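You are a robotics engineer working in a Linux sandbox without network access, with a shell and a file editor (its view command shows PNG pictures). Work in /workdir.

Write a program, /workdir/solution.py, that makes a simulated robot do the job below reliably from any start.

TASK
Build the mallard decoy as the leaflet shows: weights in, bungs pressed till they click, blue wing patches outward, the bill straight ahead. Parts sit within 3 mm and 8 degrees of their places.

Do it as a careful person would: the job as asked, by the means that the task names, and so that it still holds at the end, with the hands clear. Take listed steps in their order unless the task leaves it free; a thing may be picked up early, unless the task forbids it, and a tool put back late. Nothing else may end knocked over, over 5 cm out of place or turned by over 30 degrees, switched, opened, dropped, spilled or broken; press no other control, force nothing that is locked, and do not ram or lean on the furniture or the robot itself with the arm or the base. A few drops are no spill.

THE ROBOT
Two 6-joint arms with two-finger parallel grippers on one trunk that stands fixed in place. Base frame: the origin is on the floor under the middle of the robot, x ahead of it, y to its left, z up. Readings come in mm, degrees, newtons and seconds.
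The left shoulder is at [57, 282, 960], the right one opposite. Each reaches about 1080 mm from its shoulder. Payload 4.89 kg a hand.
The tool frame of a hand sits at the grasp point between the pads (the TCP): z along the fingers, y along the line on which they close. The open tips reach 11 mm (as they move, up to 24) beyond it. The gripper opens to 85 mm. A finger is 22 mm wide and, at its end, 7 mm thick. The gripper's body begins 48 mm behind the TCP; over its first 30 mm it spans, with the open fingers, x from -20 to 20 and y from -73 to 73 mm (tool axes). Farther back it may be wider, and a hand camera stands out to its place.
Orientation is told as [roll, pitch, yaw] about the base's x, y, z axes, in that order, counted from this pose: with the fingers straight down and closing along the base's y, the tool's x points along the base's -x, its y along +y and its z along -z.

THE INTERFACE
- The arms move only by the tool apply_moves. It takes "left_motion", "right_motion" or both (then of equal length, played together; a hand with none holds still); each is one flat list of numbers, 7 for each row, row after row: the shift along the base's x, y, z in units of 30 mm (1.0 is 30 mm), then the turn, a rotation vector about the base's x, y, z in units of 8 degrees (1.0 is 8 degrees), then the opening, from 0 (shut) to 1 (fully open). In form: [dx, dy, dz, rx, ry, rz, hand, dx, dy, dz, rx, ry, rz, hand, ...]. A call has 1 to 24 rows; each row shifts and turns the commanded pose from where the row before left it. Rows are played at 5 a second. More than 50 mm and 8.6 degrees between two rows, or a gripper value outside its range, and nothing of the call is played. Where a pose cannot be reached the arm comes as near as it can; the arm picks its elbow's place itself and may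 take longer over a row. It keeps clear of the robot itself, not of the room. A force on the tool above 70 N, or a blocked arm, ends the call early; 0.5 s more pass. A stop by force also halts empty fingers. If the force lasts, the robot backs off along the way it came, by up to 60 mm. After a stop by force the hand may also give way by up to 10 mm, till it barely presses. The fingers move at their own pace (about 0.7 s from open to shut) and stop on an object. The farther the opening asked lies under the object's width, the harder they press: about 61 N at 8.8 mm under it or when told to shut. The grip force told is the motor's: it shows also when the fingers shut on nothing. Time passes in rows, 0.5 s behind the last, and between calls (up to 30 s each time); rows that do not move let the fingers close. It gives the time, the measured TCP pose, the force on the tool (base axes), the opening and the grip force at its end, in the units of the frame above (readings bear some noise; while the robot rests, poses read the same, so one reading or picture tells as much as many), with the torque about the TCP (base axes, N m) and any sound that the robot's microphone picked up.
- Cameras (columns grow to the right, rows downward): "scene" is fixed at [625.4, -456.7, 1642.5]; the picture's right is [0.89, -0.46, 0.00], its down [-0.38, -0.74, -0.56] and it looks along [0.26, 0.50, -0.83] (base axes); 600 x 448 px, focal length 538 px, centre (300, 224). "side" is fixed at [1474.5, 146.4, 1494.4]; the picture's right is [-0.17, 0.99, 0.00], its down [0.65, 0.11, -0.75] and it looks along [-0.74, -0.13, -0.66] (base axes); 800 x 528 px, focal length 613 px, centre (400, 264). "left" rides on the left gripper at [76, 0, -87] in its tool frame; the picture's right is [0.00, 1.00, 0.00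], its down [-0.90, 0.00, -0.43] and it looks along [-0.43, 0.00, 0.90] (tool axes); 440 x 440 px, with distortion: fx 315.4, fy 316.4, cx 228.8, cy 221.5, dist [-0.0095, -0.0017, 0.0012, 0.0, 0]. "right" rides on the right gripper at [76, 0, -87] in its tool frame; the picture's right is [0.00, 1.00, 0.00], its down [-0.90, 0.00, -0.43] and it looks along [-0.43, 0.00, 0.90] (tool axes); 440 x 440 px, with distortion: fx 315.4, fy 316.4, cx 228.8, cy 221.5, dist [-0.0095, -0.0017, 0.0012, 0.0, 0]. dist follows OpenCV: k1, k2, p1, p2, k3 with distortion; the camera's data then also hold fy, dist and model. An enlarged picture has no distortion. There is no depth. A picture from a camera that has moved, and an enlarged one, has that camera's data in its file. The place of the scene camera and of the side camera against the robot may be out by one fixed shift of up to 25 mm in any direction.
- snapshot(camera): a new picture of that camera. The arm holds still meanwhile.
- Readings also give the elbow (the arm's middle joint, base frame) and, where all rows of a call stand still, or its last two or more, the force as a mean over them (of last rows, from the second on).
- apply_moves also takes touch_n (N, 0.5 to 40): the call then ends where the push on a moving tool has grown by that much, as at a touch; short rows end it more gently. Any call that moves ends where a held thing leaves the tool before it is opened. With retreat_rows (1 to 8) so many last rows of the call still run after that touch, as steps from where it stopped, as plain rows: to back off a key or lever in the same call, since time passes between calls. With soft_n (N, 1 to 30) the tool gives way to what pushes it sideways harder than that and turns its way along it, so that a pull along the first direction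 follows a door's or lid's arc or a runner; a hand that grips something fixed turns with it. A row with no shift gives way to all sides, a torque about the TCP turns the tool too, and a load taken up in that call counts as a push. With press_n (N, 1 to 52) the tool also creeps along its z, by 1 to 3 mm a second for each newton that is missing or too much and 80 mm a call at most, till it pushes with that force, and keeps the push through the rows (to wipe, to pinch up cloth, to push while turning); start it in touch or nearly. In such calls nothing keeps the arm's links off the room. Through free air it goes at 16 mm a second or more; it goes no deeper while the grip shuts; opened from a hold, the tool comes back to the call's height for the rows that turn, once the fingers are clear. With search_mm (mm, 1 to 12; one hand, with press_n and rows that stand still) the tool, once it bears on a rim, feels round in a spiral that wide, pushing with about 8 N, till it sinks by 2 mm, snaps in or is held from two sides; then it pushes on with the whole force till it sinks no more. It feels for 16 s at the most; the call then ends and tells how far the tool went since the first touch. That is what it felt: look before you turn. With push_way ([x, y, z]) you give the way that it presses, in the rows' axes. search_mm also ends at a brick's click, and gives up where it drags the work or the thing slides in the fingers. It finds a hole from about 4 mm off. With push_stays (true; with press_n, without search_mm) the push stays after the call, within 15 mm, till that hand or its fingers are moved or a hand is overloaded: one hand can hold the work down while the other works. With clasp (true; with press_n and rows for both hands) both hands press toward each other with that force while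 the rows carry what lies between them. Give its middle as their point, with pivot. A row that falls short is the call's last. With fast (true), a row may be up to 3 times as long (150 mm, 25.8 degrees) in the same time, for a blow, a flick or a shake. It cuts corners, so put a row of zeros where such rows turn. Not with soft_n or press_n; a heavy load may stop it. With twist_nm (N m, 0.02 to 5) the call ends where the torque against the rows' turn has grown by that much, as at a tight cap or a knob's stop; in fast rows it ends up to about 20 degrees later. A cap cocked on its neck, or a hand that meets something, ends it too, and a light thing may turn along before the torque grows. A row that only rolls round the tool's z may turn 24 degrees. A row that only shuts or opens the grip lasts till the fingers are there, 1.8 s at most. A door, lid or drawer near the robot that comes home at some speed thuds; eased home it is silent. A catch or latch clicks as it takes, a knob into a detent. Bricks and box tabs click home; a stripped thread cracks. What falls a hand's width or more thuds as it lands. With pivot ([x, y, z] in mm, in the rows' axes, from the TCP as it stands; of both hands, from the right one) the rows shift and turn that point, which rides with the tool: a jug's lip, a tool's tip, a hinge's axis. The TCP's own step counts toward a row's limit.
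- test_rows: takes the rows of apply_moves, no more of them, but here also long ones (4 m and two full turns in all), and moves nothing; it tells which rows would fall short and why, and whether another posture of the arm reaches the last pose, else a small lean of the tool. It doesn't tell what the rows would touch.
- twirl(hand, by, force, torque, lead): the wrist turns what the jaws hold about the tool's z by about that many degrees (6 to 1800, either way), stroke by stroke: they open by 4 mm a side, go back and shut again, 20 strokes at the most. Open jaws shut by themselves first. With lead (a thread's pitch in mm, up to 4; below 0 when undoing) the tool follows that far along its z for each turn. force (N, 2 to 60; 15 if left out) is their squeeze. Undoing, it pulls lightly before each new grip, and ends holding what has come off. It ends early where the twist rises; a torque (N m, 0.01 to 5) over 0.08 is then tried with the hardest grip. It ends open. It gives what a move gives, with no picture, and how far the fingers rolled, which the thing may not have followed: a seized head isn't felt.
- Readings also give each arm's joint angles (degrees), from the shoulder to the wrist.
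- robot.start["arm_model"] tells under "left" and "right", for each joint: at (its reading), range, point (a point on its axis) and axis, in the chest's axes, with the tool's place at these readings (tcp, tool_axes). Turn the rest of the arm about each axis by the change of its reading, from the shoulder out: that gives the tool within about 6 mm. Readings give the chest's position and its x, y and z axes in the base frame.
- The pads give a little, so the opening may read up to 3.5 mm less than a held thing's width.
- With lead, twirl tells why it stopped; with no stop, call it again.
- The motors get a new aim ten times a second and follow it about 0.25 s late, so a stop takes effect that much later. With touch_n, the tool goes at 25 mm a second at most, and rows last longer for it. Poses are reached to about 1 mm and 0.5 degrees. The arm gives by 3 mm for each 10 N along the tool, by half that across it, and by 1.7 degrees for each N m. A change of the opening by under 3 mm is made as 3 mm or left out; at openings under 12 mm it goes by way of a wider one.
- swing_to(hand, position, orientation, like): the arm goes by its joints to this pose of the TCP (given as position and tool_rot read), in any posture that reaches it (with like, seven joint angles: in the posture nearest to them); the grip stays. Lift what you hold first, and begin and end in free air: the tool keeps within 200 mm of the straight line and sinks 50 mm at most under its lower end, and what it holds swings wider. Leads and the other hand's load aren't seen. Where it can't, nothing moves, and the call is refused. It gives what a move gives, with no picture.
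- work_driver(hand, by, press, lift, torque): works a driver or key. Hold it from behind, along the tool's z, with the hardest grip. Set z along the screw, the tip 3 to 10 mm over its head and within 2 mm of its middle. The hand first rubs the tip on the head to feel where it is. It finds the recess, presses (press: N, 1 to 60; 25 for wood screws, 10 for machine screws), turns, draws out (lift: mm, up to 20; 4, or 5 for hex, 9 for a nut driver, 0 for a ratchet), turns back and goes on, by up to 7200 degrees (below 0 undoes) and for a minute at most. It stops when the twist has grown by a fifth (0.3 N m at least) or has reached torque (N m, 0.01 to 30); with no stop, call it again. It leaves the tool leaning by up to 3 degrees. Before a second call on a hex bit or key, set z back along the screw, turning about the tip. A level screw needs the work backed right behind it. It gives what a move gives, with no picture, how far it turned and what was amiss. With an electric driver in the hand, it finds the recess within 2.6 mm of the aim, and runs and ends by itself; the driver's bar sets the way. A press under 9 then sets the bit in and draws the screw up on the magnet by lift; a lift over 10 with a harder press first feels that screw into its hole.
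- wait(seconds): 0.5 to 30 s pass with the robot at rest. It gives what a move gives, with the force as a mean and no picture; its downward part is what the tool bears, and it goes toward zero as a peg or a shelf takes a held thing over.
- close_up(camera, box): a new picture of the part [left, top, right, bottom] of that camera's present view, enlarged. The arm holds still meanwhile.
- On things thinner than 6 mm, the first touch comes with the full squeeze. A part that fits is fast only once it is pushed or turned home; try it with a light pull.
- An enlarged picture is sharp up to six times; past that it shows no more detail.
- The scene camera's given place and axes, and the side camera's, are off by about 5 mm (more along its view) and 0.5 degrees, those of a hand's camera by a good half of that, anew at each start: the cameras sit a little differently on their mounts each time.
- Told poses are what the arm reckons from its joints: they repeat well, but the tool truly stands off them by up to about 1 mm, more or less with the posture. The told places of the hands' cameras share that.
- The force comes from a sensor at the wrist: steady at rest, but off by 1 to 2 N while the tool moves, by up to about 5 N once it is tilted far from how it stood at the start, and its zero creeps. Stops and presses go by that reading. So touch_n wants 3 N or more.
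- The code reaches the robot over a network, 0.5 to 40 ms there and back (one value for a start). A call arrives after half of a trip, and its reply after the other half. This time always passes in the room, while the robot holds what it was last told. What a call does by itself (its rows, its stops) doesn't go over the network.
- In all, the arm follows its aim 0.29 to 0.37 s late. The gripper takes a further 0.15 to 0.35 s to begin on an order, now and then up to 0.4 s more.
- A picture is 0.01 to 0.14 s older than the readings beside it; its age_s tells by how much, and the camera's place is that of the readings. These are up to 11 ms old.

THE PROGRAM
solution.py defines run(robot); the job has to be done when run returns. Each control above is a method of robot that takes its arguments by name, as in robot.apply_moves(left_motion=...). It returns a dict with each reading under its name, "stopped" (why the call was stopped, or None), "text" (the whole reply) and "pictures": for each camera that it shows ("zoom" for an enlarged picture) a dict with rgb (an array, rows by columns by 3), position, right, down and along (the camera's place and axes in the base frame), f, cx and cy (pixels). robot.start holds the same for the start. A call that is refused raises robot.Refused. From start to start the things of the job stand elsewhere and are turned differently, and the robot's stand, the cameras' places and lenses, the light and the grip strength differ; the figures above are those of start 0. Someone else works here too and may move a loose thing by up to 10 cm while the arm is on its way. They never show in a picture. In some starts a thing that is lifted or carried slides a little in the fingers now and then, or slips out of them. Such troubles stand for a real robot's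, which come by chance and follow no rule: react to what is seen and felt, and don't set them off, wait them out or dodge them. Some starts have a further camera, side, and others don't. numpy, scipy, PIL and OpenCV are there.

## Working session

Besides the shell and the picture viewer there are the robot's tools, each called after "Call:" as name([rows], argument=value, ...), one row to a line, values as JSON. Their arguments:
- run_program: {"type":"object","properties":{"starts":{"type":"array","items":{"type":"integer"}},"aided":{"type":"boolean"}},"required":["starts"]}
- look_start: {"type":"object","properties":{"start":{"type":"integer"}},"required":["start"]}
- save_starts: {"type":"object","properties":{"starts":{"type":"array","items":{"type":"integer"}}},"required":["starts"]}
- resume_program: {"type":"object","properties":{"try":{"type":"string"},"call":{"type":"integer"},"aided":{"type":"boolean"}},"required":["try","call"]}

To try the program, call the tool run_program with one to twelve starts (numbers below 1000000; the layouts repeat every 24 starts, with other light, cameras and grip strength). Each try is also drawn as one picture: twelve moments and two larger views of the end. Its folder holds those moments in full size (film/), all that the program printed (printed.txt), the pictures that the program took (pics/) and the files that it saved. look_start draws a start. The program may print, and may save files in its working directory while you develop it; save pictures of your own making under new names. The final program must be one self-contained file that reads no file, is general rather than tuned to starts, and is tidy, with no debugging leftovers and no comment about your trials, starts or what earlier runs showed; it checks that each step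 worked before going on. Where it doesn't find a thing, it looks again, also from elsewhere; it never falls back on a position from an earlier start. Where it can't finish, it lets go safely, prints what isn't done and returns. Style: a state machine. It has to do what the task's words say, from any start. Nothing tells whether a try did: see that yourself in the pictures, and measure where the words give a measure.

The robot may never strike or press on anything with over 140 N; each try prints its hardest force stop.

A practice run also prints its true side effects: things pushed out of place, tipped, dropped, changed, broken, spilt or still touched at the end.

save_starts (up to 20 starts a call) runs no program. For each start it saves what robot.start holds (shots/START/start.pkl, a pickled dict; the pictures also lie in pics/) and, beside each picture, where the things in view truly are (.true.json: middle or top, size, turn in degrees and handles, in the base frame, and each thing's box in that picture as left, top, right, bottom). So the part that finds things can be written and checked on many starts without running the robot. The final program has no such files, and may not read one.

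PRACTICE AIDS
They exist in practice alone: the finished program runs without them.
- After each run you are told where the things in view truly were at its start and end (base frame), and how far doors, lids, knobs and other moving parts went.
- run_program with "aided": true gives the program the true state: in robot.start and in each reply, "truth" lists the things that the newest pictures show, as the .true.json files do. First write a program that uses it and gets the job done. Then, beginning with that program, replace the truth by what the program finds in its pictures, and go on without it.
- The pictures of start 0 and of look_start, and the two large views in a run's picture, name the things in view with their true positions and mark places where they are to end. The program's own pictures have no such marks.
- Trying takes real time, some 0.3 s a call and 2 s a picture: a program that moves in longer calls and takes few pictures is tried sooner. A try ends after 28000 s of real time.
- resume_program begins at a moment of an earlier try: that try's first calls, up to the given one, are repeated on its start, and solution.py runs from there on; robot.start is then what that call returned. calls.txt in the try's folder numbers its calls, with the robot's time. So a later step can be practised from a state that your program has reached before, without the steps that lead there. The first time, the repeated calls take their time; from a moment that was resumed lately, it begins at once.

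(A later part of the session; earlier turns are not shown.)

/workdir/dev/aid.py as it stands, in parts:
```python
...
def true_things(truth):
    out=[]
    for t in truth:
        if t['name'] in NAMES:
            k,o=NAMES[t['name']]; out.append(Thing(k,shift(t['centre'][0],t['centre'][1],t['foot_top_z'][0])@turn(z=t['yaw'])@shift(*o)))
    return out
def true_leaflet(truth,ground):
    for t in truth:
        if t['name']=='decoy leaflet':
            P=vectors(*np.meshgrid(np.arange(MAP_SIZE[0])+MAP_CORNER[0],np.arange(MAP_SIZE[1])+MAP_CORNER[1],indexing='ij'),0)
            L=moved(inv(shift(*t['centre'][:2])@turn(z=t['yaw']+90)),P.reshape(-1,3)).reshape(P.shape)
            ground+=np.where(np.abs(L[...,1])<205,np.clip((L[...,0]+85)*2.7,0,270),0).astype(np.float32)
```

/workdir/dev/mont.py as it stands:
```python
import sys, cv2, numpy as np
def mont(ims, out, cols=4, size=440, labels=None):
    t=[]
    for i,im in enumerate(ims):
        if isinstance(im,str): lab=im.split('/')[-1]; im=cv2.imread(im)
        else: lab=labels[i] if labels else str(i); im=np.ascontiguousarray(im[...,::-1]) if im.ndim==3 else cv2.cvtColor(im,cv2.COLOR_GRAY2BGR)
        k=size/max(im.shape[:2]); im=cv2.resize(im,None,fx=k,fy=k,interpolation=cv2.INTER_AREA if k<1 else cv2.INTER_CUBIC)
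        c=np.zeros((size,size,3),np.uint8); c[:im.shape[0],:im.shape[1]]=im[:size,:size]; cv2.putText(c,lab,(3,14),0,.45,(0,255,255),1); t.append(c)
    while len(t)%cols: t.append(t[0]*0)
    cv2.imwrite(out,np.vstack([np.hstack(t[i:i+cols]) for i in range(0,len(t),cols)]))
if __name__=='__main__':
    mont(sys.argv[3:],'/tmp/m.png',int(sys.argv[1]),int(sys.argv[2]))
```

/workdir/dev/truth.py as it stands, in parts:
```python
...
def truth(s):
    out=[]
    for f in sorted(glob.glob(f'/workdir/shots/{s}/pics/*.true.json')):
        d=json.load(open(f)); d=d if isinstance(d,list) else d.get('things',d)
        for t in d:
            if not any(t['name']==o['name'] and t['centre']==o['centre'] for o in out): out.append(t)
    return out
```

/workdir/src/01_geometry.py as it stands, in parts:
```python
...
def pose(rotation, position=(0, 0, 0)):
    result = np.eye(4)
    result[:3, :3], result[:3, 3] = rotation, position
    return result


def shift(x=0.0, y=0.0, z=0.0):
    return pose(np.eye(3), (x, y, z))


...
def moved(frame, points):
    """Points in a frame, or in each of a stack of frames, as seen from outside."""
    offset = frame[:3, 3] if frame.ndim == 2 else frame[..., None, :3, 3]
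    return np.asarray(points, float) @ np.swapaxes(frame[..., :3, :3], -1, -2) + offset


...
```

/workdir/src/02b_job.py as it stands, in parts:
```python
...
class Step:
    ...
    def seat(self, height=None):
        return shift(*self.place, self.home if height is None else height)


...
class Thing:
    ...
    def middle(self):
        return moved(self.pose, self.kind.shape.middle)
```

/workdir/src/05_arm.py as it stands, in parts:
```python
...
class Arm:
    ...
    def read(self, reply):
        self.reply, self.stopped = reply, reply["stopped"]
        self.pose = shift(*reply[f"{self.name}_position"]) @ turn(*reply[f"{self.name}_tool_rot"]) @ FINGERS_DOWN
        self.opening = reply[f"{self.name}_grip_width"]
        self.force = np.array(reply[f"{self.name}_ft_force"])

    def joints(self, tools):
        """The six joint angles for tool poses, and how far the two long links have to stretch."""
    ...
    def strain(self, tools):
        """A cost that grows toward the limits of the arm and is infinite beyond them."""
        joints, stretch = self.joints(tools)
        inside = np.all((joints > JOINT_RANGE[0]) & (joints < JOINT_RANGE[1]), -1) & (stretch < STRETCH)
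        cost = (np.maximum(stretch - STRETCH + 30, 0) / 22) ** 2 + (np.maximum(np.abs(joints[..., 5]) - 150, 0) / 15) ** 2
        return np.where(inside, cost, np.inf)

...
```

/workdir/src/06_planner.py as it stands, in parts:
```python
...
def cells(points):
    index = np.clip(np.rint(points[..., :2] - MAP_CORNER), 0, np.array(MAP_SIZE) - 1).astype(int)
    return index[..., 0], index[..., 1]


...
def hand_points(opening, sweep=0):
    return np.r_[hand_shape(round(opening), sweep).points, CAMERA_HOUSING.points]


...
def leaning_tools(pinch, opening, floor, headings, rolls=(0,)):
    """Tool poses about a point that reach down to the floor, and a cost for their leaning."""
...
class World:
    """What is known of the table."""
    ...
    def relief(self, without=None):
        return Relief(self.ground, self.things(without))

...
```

```bash
cd /workdir; cat src/06_planner.py; cat dev/lib.py dev/aid.py dev/truth.py; cat /tmp/a.py
```

```text
# ---------------------------------------------------------------------------------- planning

MAP_CORNER, MAP_SIZE = np.array([450.0, -800.0]), (900, 1600)    # in cells of 1 mm
PICK_SWEEP, RELEASE_SWEEP = 16, 6    # the fingers open so much wider than the part
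APPROACH = 50.0                      # the last stretch down is straight


def cells(points):
    index = np.clip(np.rint(points[..., :2] - MAP_CORNER), 0, np.array(MAP_SIZE) - 1).astype(int)
    return index[..., 0], index[..., 1]


def disc(radius):
    return cv2.getStructuringElement(cv2.MORPH_ELLIPSE, (2 * radius + 1,) * 2)


def hand_points(opening, sweep=0):
    return np.r_[hand_shape(round(opening), sweep).points, CAMERA_HOUSING.points]


class Relief:
    """How high things stand over each spot of the table, widened a little and widened much."""

    def __init__(self, ground, things):
        heights = ground.copy()
        for thing in things:
            points = thing.points()
            np.maximum.at(heights, cells(points), points[:, 2].astype(np.float32))
        self.tight, self.roomy = cv2.dilate(heights, disc(3)), cv2.dilate(heights, disc(9))

    def crowding(self, tools, points):
        """A cost for hands that stand close to something; infinite for those that touch it."""
        margin = 1.2 + 0.07 * (points[:, 2].max() - points[:, 2])
        costs = []
        for first in range(0, len(tools), 100):
            spread = moved(tools[first:first + 100], points)
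            at, heights = cells(spread), spread[..., 2] - margin
            costs.append(np.select([np.any(heights < self.tight[at], 1), np.any(heights < self.roomy[at], 1)],
                                   [np.inf, 1.5], 0))
        return np.concatenate(costs) if costs else np.zeros(0)


def pad_points(opening):
    x, z = pad_outline(opening).T
    return np.concatenate([vectors(x, side * (opening / 2 + depth), z) for side in (1, -1) for depth in (0, 6.7)])


def leaning_tools(pinch, opening, floor, headings, rolls=(0,)):
    """Tool poses about a point that reach down to the floor, and a cost for their leaning."""
    tools, costs = [], []
    for heading in headings:
        for pitch in range(-45, 46, 5):
            for roll in rolls:
                tool = shift(*pinch) @ turn(roll, pitch, heading) @ FINGERS_DOWN @ shift(x=np.clip(pitch / 8, -4, 4))
                lowest = moved(tool, pad_points(opening))[:, 2].min()
                tools.append(tool @ shift(z=(floor - lowest) / tool[2, 2]))
                costs.append((pitch / 20) ** 2 + (roll / 3.5) ** 2)
    return np.array(tools), np.array(costs)


@lru_cache(maxsize=None)
def grips(kind):
    """The ways to hold a kind of part, as tool poses in its frame, with their costs."""
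    if kind.is_round:
        return leaning_tools(kind.pinch, kind.width, kind.floor, [0])
    return leaning_tools(kind.pinch, kind.width, kind.floor, [kind.skew, kind.skew + 180], range(-15, 16, 5))


def spins(count):
    return np.array([turn(z=angle) for angle in np.arange(count) * 360 / count])


def likenesses(kind):
    """The turns that leave a kind of part as it was."""
    return spins(24 if kind.is_round else 1)


def stance_costs(arms, tools, checks):
    """For each arm, what it costs to come down to each tool pose; checks are (relief, hand points)."""
    flat = tools.reshape(-1, 4, 4)
    costs = np.array([arm.strain(flat) + arm.strain(shift(z=APPROACH) @ flat) for arm in arms])
    for relief, points in checks:
        possible = np.isfinite(costs).any(0)
        costs[:, possible] += relief.crowding(flat[possible], points)
    return costs.reshape(len(arms), *tools.shape[:-2])


@dataclass
class Plan:
    """An arm takes a part with a grip and brings it to the goal: its seat, or a spot to regrip it."""
    arm: Arm
    part: Thing
    grip: np.ndarray
    goal: np.ndarray
    final: bool
    cost: float


class World:
    """What is known of the table."""

    def __init__(self, table):
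        self.table = table
        self.ground = np.full(MAP_SIZE, table, np.float32)    # the table and what must stay on it
        self.body = None
        self.loose = []
        self.seated = {}    # for each step that is done, its part's pose on the body

    def things(self, without=None):
        fitted = [Thing(step.kind, self.body.pose @ where) for step, where in self.seated.items()] if self.body else []
        return [thing for thing in [self.body] + self.loose + fitted if thing and thing is not without]

    def blockers(self, without=None):
        return [(thing.kind.shape, thing.pose) for thing in self.things(without)]

    def relief(self, without=None):
        return Relief(self.ground, self.things(without))

    def ceiling(self):
        """Above this height the hand and its load travel freely."""
        return max([self.table + 75] + [thing.points()[:, 2].max() for thing in self.things()]) + 25

    def free_spots(self, part):
        """Upright poses on the clearest spots of the table that both arms reach."""
        clear = cv2.distanceTransform((self.relief(part).tight < self.table + 1).astype(np.uint8), cv2.DIST_L2, 3)
        grid = vectors(*np.meshgrid(np.arange(690, 931, 20), np.arange(-300, 301, 20)), self.table).reshape(-1, 3)
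        room = clear[cells(grid)] - part.kind.shape.radius
        liking = np.minimum(room, 50) - np.abs(grid[:, 1]) / 12 - np.abs(grid[:, 0] - 740) / 12
        spots = []
        for index in np.argsort(-liking):
            if room[index] > 12 and len(spots) < 5 and all(norm(grid[index] - spot) > 70 for spot in spots):
                spots.append(grid[index])
        centred = shift(*-part.kind.shape.middle[:2])
        return np.array([shift(*spot) @ spin @ centred for spot in spots for spin in spins(12)]).reshape(-1, 4, 4)


def plan_transfer(world, arms, part, step, holding=None):
    """The cheapest way to bring a part to its seat, or None.  A part in the hand comes with
    holding = (arm, grip)."""
    kind, relief = part.kind, world.relief(part)
    tools, costs = grips(kind)
    releasing = [(relief, hand_points(kind.width, RELEASE_SWEEP))]
    picking = [(relief, hand_points(kind.width, PICK_SWEEP))]
    seats = world.body.pose @ step.seat(step.let_go) @ likenesses(kind)
    to_seat = stance_costs(arms, seats[:, None] @ tools, releasing)

    if holding:
        held = holding[1][None]
        starts = part.pose[None]
        taking = np.array([[[0.0 if arm is holding[0] else np.inf]] for arm in arms])
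        direct = stance_costs(arms, seats[:, None] @ held, releasing)
    else:
        held, direct = tools, to_seat
        starts = part.pose @ likenesses(kind)
        around_part = (Relief(world.ground - 10, [part]), hand_points(kind.width + PICK_SWEEP))
        taking = stance_costs(arms, starts[:, None] @ tools, picking + [around_part]) + costs

    def cheapest(goals, giving, final):
        total = taking.min(1)[:, None] + giving
        arm, goal, grip = np.unravel_index(total.argmin(), total.shape)
        start = starts[taking[arm, :, grip].argmin()]
        spin = inv(part.pose) @ start
        return Plan(arms[arm], part, spin @ held[grip], goals[goal] @ inv(spin), final, total.min())

    plans = [cheapest(seats, direct + (0 if holding else costs), True)]
    spots = world.free_spots(part) if plans[0].cost > 9 else []
    if len(spots):
        again = stance_costs(arms, spots[:, None] @ tools, picking) + costs
        onward = (again + (to_seat.min(1) + costs)[:, None]).min((0, 2)) + 7
        plans.append(cheapest(spots, stance_costs(arms, spots[:, None] @ held, picking) + onward[:, None], False))
    best = min(plans, key=lambda plan: plan.cost)
    return best if np.isfinite(best.cost) else None
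import glob,pickle,time,sys
for _f in sorted(glob.glob('/workdir/src/0[1-8]*.py')): exec(compile(open(_f).read(),_f,'exec'))
sys.path.insert(0,'/workdir/dev')
from mont import mont
np.set_printoptions(precision=2,suppress=True,linewidth=200)
def overlay(view,shape,where,others=(),k=2,im=None):
    if im is None: im=cv2.resize(np.clip(view.image,0,255).astype(np.uint8),None,fx=k,fy=k,interpolation=cv2.INTER_CUBIC)
    sc=Scan(view,shape,where,where,1,others)
    if len(sc.points):
        o,t=sc.nearest(.35)
        for u,a,b in zip(view.pixels(sc.points),o,t):
            cv2.circle(im,tuple((((u+.5)*k-.5)*16).astype(int).tolist()),22,(0,255,0) if b>.15 and abs(a)<max(.3,.8*sc.pixel) else (255,0,0),-1,cv2.LINE_AA,4)
    return im
NAMES={'decoy body':(BODY,(0,0,0)),'dowel block':(BLOCK,(0,0,0)),'ballast weight':(WEIGHT,(0,0,0)),'wooden bung':(BUNG,(0,0,0)),'decoy tail':(TAIL,(17.7,0,0)),'left wing':(LEFT_WING,(26.92,.33,0)),'right wing':(RIGHT_WING,(26.92,-.33,0)),'neck dowel':(DOWEL,(0,0,0)),'neck ring':(RING,(0,0,0)),'decoy head':(HEAD,(-30,0,0))}
def true_things(truth):
    out=[]
    for t in truth:
        if t['name'] in NAMES:
            k,o=NAMES[t['name']]; out.append(Thing(k,shift(t['centre'][0],t['centre'][1],t['foot_top_z'][0])@turn(z=t['yaw'])@shift(*o)))
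    return out
def true_leaflet(truth,ground):
    for t in truth:
        if t['name']=='decoy leaflet':
            P=vectors(*np.meshgrid(np.arange(MAP_SIZE[0])+MAP_CORNER[0],np.arange(MAP_SIZE[1])+MAP_CORNER[1],indexing='ij'),0)
            L=moved(inv(shift(*t['centre'][:2])@turn(z=t['yaw']+90)),P.reshape(-1,3)).reshape(P.shape)
            ground+=np.where(np.abs(L[...,1])<205,np.clip((L[...,0]+85)*2.7,0,270),0).astype(np.float32)
import json,glob
def truth(s):
    out=[]
    for f in sorted(glob.glob(f'/workdir/shots/{s}/pics/*.true.json')):
        d=json.load(open(f)); d=d if isinstance(d,list) else d.get('things',d)
        for t in d:
            if not any(t['name']==o['name'] and t['centre']==o['centre'] for o in out): out.append(t)
    return out
exec(open('/workdir/dev/lib.py').read()); exec(open('/workdir/dev/aid.py').read())
from truth import truth
class R: start=pickle.load(open('/workdir/shots/0/start.pkl','rb'))
arms=[Arm(R,h) for h in ('left','right')]
print([t for t in truth(0) if 'leaf' in t['name']])
for s in range(20):
    t0=time.time(); w=World(740.); th=true_things(truth(s)); w.body=[t for t in th if t.kind is BODY][0]; w.loose=[t for t in th if t.kind is not BODY]; true_leaflet(truth(s),w.ground); line=f'{s:2d} '
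    for st in STEPS:
        for it in range(3):
            ps=[p for p in (plan_transfer(w,arms,t,st) for t in w.loose if t.kind is st.kind) if p]
            if not ps: line+=f'{st.kind.name}:NONE '; break
            p=min(ps,key=lambda p:p.cost); g=p.grip
            line+=f"{'' if p.final else 'via '}{p.arm.name[0]}{np.degrees(np.arcsin(g[2,0])):.0f}/{abs(np.degrees(np.arcsin(g[2,1]))):.0f}({p.cost:.0f}) "
            if p.final: w.loose.remove(p.part); break
            p.part.pose=p.goal
        w.seated[st]=st.seat(); line+='| '
    print(line,round(time.time()-t0),flush=True)
```

```bash
cd /workdir; ls runs runs/* | head -80; ls start0/pics shots/3/pics; cat shots/3/pics/*scene.true.json | head -c 1500
```

```text
runs:
002_start0
003_start15
004_start0
005_start9
006_start9
007_start0
007_start12
007_start2
007_start3

runs/002_start0:
calls.txt
film
film.png
pics
printed.txt
solution.py

runs/003_start15:
pics

runs/004_start0:
calls.txt
e1.pkl
film
film.png
pics
printed.txt
solution.py

runs/005_start9:
calls.txt
e2.pkl
film
film.png
pics
printed.txt
solution.py

runs/006_start9:
calls.txt
e3.pkl
film
film.png
pics
printed.txt
solution.py

runs/007_start0:
calls.txt
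e4.pkl
film
film.png
pics
printed.txt
solution.py

runs/007_start12:
calls.txt
e4.pkl
film
film.png
pics
printed.txt
solution.py

runs/007_start2:
calls.txt
e4.pkl
film
film.png
pics
printed.txt
solution.py

runs/007_start3:
calls.txt
e4.pkl
film
shots/3/pics:
000_left.json
000_left.png
000_left.true.json
000_right.json
000_right.png
000_right.true.json
000_scene.json
000_scene.png
000_scene.true.json
000_side.json
000_side.png
000_side.true.json

start0/pics:
000_left.json
000_left.png
000_right.json
000_right.png
000_scene.json
000_scene.png
000_side.json
000_side.png
{"time_s": 0.0, "things": [{"name": "decoy body", "centre": [870.0, -17.0, 775.0], "size": [279.0, 140.0, 71.0], "yaw": -90.0, "tilt": 0, "foot_top_z": [740.0, 811.0], "box": [311, 143, 385, 248]}, {"name": "ballast weight", "centre": [736.0, 48.0, 755.0], "size": [18.0, 18.0, 30.0], "yaw": -118.0, "tilt": 0, "foot_top_z": [740.0, 770.0], "box": [276, 178, 284, 192]}, {"name": "left wing", "centre": [851.0, -433.0, 754.0], "size": [130.0, 41.0, 27.0], "yaw": -92.0, "tilt": 0, "foot_top_z": [740.0, 767.0], "box": [380, 351, 415, 426]}, {"name": "ballast weight", "centre": [651.0, 221.0, 755.0], "size": [18.0, 18.0, 30.0], "yaw": -143.0, "tilt": 0, "foot_top_z": [740.0, 770.0], "box": [229, 130, 237, 144]}, {"name": "right wing", "centre": [813.0, -249.0, 754.0], "size": [130.0, 41.0, 27.0], "yaw": 78.0, "tilt": 0, "foot_top_z": [740.0, 767.0], "box": [337, 266, 358, 329]}, {"name": "decoy tail", "centre": [901.0, 205.0, 756.0], "size": [71.0, 50.0, 31.0], "yaw": 12.0, "tilt": 0, "foot_top_z": [740.0, 771.0], "box": [321, 118, 347, 135]}, {"name": "neck dowel", "centre": [709.0, -224.0, 771.0], "size": [12.0, 12.0, 50.0], "yaw": -64.0, "tilt": 0, "foot_top_z": [746.0, 796.0], "box": [289, 281, 296, 296]}, {"name":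 "neck ring", "centre": [752.0, 359.0, 744.0], "size": [41.0, 41.0, 9.0], "yaw": 134.0, "tilt": 0, "foot_top_z": [740.0, 749.0], "box": [257, 91, 272, 104]}, {"name": "decoy head", "centre": [991.0, 26.0, 772.0], "size": [106.0, 45.0, 64.0], "yaw": -84.0, "tilt": 0, "f
```

View /workdir/start0/pics/000_scene.png

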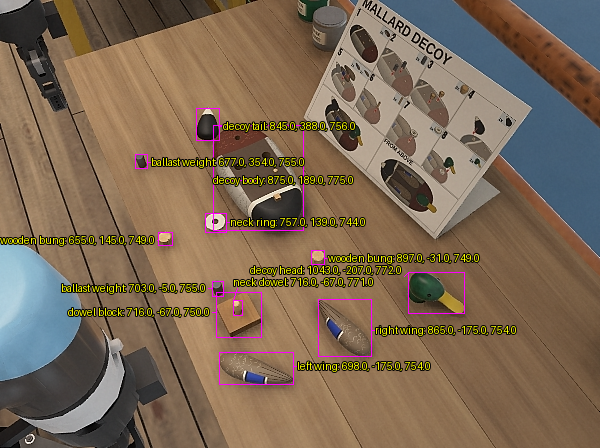

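```bash
cd /workdir; cat > /tmp/map.py <<'EOF'
exec(open('/workdir/dev/lib.py').read()); exec(open('/workdir/dev/aid.py').read())
from truth import truth
ims=[]
for s in map(int,sys.argv[1:]):
    w=World(740.); th=true_things(truth(s)); w.body=[t for t in th if t.kind is BODY][0]; w.loose=[t for t in th if t.kind is not BODY]; true_leaflet(truth(s),w.ground)
    r=w.relief().tight
    im=np.clip((r-740)*3+30,0,255).astype(np.uint8)[100:800,250:1350][::-1,::-1]
    im=cv2.applyColorMap(im,cv2.COLORMAP_JET)[...,::-1].copy()
    cv2.putText(im,str(s),(10,40),0,1.4,(255,255,255),2)
    for t in th:
        m=t.middle(); cv2.putText(im,f'{t.kind.name} {m[0]:.0f},{m[1]:.0f}',(int(550-m[1])-60,int(1250-m[0])+45),0,.6,(255,255,255),1)
    ims.append(im)
    print(s,[t['name'] for t in truth(s)])
cv2.imwrite('/tmp/map.png',np.concatenate([np.concatenate(ims[i:i+2],1) for i in range(0,len(ims),2)])[...,::-1])
EOF
python3 /tmp/map.py 3 7 19 13
```

```text
3 ['decoy body', 'ballast weight', 'left wing', 'ballast weight', 'right wing', 'decoy tail', 'neck dowel', 'neck ring', 'decoy head', 'wooden bung', 'wooden bung', 'dowel block']
7 ['decoy body', 'ballast weight', 'left wing', 'ballast weight', 'right wing', 'decoy tail', 'neck dowel', 'neck ring', 'decoy head', 'wooden bung', 'wooden bung', 'dowel block']
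19 ['decoy body', 'ballast weight', 'left wing', 'ballast weight', 'right wing', 'decoy tail', 'neck dowel', 'neck ring', 'decoy head', 'wooden bung', 'wooden bung']
13 ['decoy body', 'ballast weight', 'left wing', 'ballast weight', 'right wing', 'decoy tail', 'neck dowel', 'neck ring', 'decoy head', 'wooden bung', 'wooden bung', 'dowel block']
```

View /tmp/map.png

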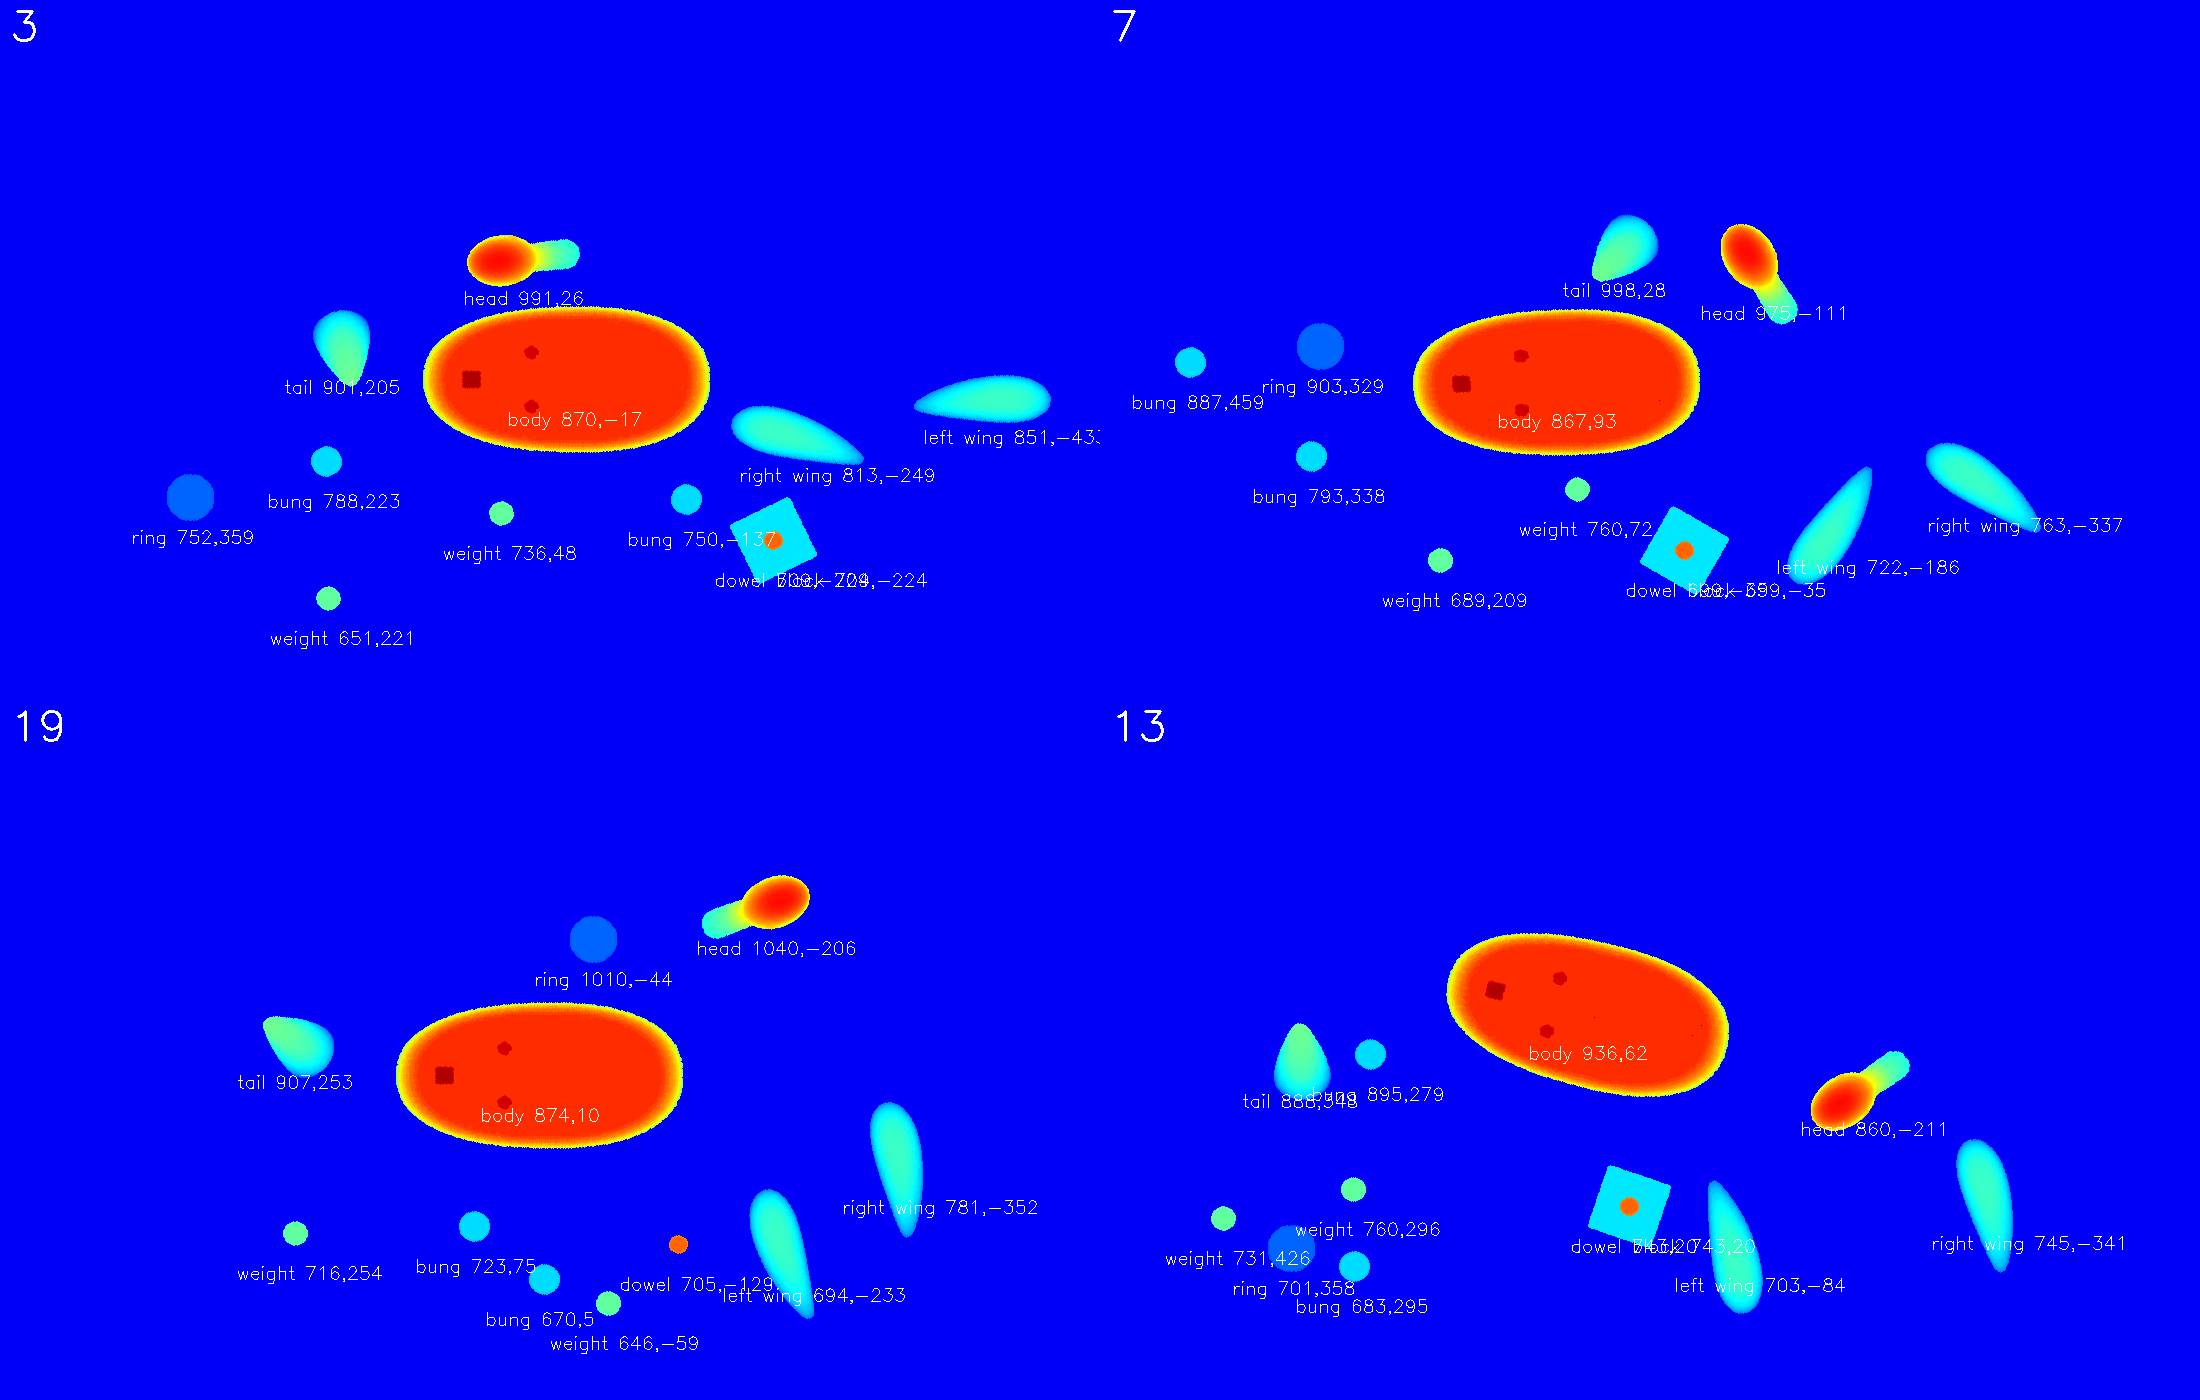

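```bash
cd /workdir; cat > /tmp/b.py <<'EOF'
exec(open('/workdir/dev/lib.py').read()); exec(open('/workdir/dev/aid.py').read())
from truth import truth
class R: start=pickle.load(open('/workdir/shots/0/start.pkl','rb'))
arms=[Arm(R,h) for h in ('left','right')]
for s,kind,rolls,dh in ((3,HEAD,40,0),(19,HEAD,40,0),(0,HEAD,40,0),(7,TAIL,20,20),(19,RING,10,0)):
  for full in (0,1):
    w=World(740.); th=true_things(truth(s)); w.body=[t for t in th if t.kind is BODY][0]; w.loose=[t for t in th if t.kind is not BODY]
    part=[t for t in th if t.kind is kind][0]
    if full:
        for st in STEPS:
            if st.kind is kind: break
            w.seated[st]=st.seat(); w.loose=[t for t in w.loose if t.kind is not st.kind]
    rel=w.relief(part); pts=hand_points(kind.width,12); res=[]
    for h in (np.arange(0,360,15) if kind.is_round else [a+b for a in (0,180) for b in range(-dh,dh+1,10)]):
      for roll in range(-rolls,rolls+1,5):
        T,c=leaning_tools(kind.pinch,kind.width,kind.floor,[h],[roll])
        for p,t in zip(range(-45,46,5),part.pose@T):
            for a in arms:
                if np.isfinite(a.strain(t)):
                    sp=moved(t,pts); d=sp[:,2]-rel.tight[cells(sp)]; hi=pts[:,2]<-10
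                    res.append((round(d[hi].min(),1),a.name,int(h),p,roll,round(float(a.joints(t)[1])),round(float(a.joints(shift(z=50)@t)[1])),pts[hi][d[hi].argmin()].round()))
    print(s,kind.name,'assembled' if full else 'bare',len(res))
    for r in range(0,rolls+1,5):
        q=[x for x in res if abs(x[4])==r]
        if q: print('    ',max(q,key=lambda x:x[0]))
EOF
python3 /tmp/b.py
```

```text
3 head bare 214
     (np.float64(-7.1), 'left', 180, 45, -5, 805, 805, array([-14.,  61., -25.]))
     (np.float64(-7.7), 'left', 0, -30, 10, 803, 805, array([ 14., -60., -22.]))
     (np.float64(-6.7), 'left', 180, 15, -15, 808, 811, array([-14.,  60., -22.]))
     (np.float64(-9.1), 'left', 0, -5, 20, 809, 812, array([ 14., -60., -22.]))
     (np.float64(-12.2), 'left', 0, 0, 25, 802, 804, array([-14., -60., -22.]))
     (np.float64(-16.4), 'left', 0, 0, 30, 786, 788, array([-14., -60., -22.]))
     (np.float64(-20.7), 'left', 0, 0, 35, 772, 773, array([-14., -60., -22.]))
     (np.float64(-25.2), 'left', 0, 0, 40, 760, 760, array([-14., -60., -22.]))
3 head assembled 214
     (np.float64(-7.1), 'left', 180, 45, -5, 805, 805, array([-14.,  61., -25.]))
     (np.float64(-7.7), 'left', 0, -30, 10, 803, 805, array([ 14., -60., -22.]))
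     (np.float64(-6.7), 'left', 180, 15, -15, 808, 811, array([-14.,  60., -22.]))
     (np.float64(-10.0), 'left', 0, -10, 20, 799, 802, array([ 14., -60., -22.]))
     (np.float64(-15.5), 'left', 0, -15, 25, 775, 777, array([-16., -63., -34.]))
     (np.float64(-21.8), 'left', 0, -25, 30, 748, 747, array([ -8., -62., -31.]))
     (np.float64(-30.8), 'left', 180, 25, -35, 736, 735, array([  1.,  62., -28.]))
     (np.float64(-38.3), 'left', 180, 20, -40, 732, 730, array([  1.,  61., -25.]))
19 head bare 152
     (np.float64(49.6), 'right', 0, 10, -20, 809, 812, array([ -8.,  42., -12.]))
     (np.float64(48.0), 'right', 0, 0, -25, 794, 797, array([ -8.,  42., -12.]))
     (np.float64(44.5), 'right', 0, 0, -30, 776, 778, array([-14.,  60., -22.]))
     (np.float64(40.2), 'right', 0, 0, -35, 760, 760, array([-14.,  60., -22.]))
     (np.float64(35.7), 'right', 0, 0, -40, 745, 744, array([-14.,  60., -22.]))
19 head assembled 152
     (np.float64(49.6), 'right', 0, 10, -20, 809, 812, array([ -8.,  42., -12.]))
     (np.float64(48.0), 'right', 0, 0, -25, 794, 797, array([ -8.,  42., -12.]))
     (np.float64(44.5), 'right', 0, 0, -30, 776, 778, array([-14.,  60., -22.]))
     (np.float64(40.2), 'right', 0, 0, -35, 760, 760, array([-14.,  60., -22.]))
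     (np.float64(35.7), 'right', 0, 0, -40, 745, 744, array([-14.,  60., -22.]))
0 head bare 162
     (np.float64(49.2), 'right', 180, 25, -15, 807, 809, array([ -8.,  42., -12.]))
     (np.float64(50.0), 'right', 0, -5, 20, 804, 807, array([  8., -42., -12.]))
     (np.float64(48.0), 'right', 0, 0, 25, 791, 793, array([ -8., -42., -12.]))
     (np.float64(44.5), 'right', 0, 0, 30, 773, 774, array([-14., -60., -22.]))
     (np.float64(40.2), 'right', 0, 0, 35, 757, 757, array([-14., -60., -22.]))
     (np.float64(35.7), 'right', 0, 0, 40, 742, 741, array([-14., -60., -22.]))
0 head assembled 162
     (np.float64(49.2), 'right', 180, 25, -15, 807, 809, array([ -8.,  42., -12.]))
     (np.float64(50.0), 'right', 0, -5, 20, 804, 807, array([  8., -42., -12.]))
     (np.float64(48.0), 'right', 0, 0, 25, 791, 793, array([ -8., -42., -12.]))
     (np.float64(44.5), 'right', 0, 0, 30, 773, 774, array([-14., -60., -22.]))
     (np.float64(40.2), 'right', 0, 0, 35, 757, 757, array([-14., -60., -22.]))
     (np.float64(35.7), 'right', 0, 0, 40, 742, 741, array([-14., -60., -22.]))
7 tail bare 247
     (np.float64(-3.9), 'left', 180, 35, 0, 802, 800, array([-68.,   0., -88.]))
     (np.float64(5.8), 'left', 180, 30, -5, 807, 807, array([-68.,  25., -88.]))
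     (np.float64(6.1), 'left', 200, 30, 10, 808, 807, array([-68., -19., -88.]))
     (np.float64(3.9), 'left', 190, 30, -15, 802, 801, array([-68.,  25., -88.]))
     (np.float64(8.8), 'left', 180, 25, -20, 806, 806, array([-18.,  70., -60.]))
7 tail assembled 247
     (np.float64(-13.7), 'left', 170, 40, 0, 801, 798, array([-68.,  16., -88.]))
     (np.float64(3.2), 'left', 190, 30, -5, 806, 805, array([-68.,   0., -94.]))
     (np.float64(5.3), 'left', 200, 30, 10, 808, 807, array([-68.,   6., -94.]))
     (np.float64(3.0), 'left', 190, 30, -15, 802, 801, array([-68., -16., -88.]))
     (np.float64(8.8), 'left', 180, 25, -20, 806, 806, array([-18.,  70., -60.]))
19 ring bare 238
     (np.float64(6.6), 'right', 315, 30, 0, 809, 808, array([-68., -25., -88.]))
     (np.float64(7.3), 'right', 345, 30, -5, 799, 799, array([-17., -67., -50.]))
     (np.float64(14.5), 'right', 315, 25, -10, 805, 805, array([-68.,  25., -88.]))
19 ring assembled 238
     (np.float64(-7.0), 'right', 345, 30, 0, 798, 797, array([-20., -72., -69.]))
     (np.float64(4.4), 'right', 345, 30, -5, 799, 799, array([-20., -72., -69.]))
     (np.float64(13.0), 'right', 345, 30, -10, 802, 801, array([-68., -25., -88.]))
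```

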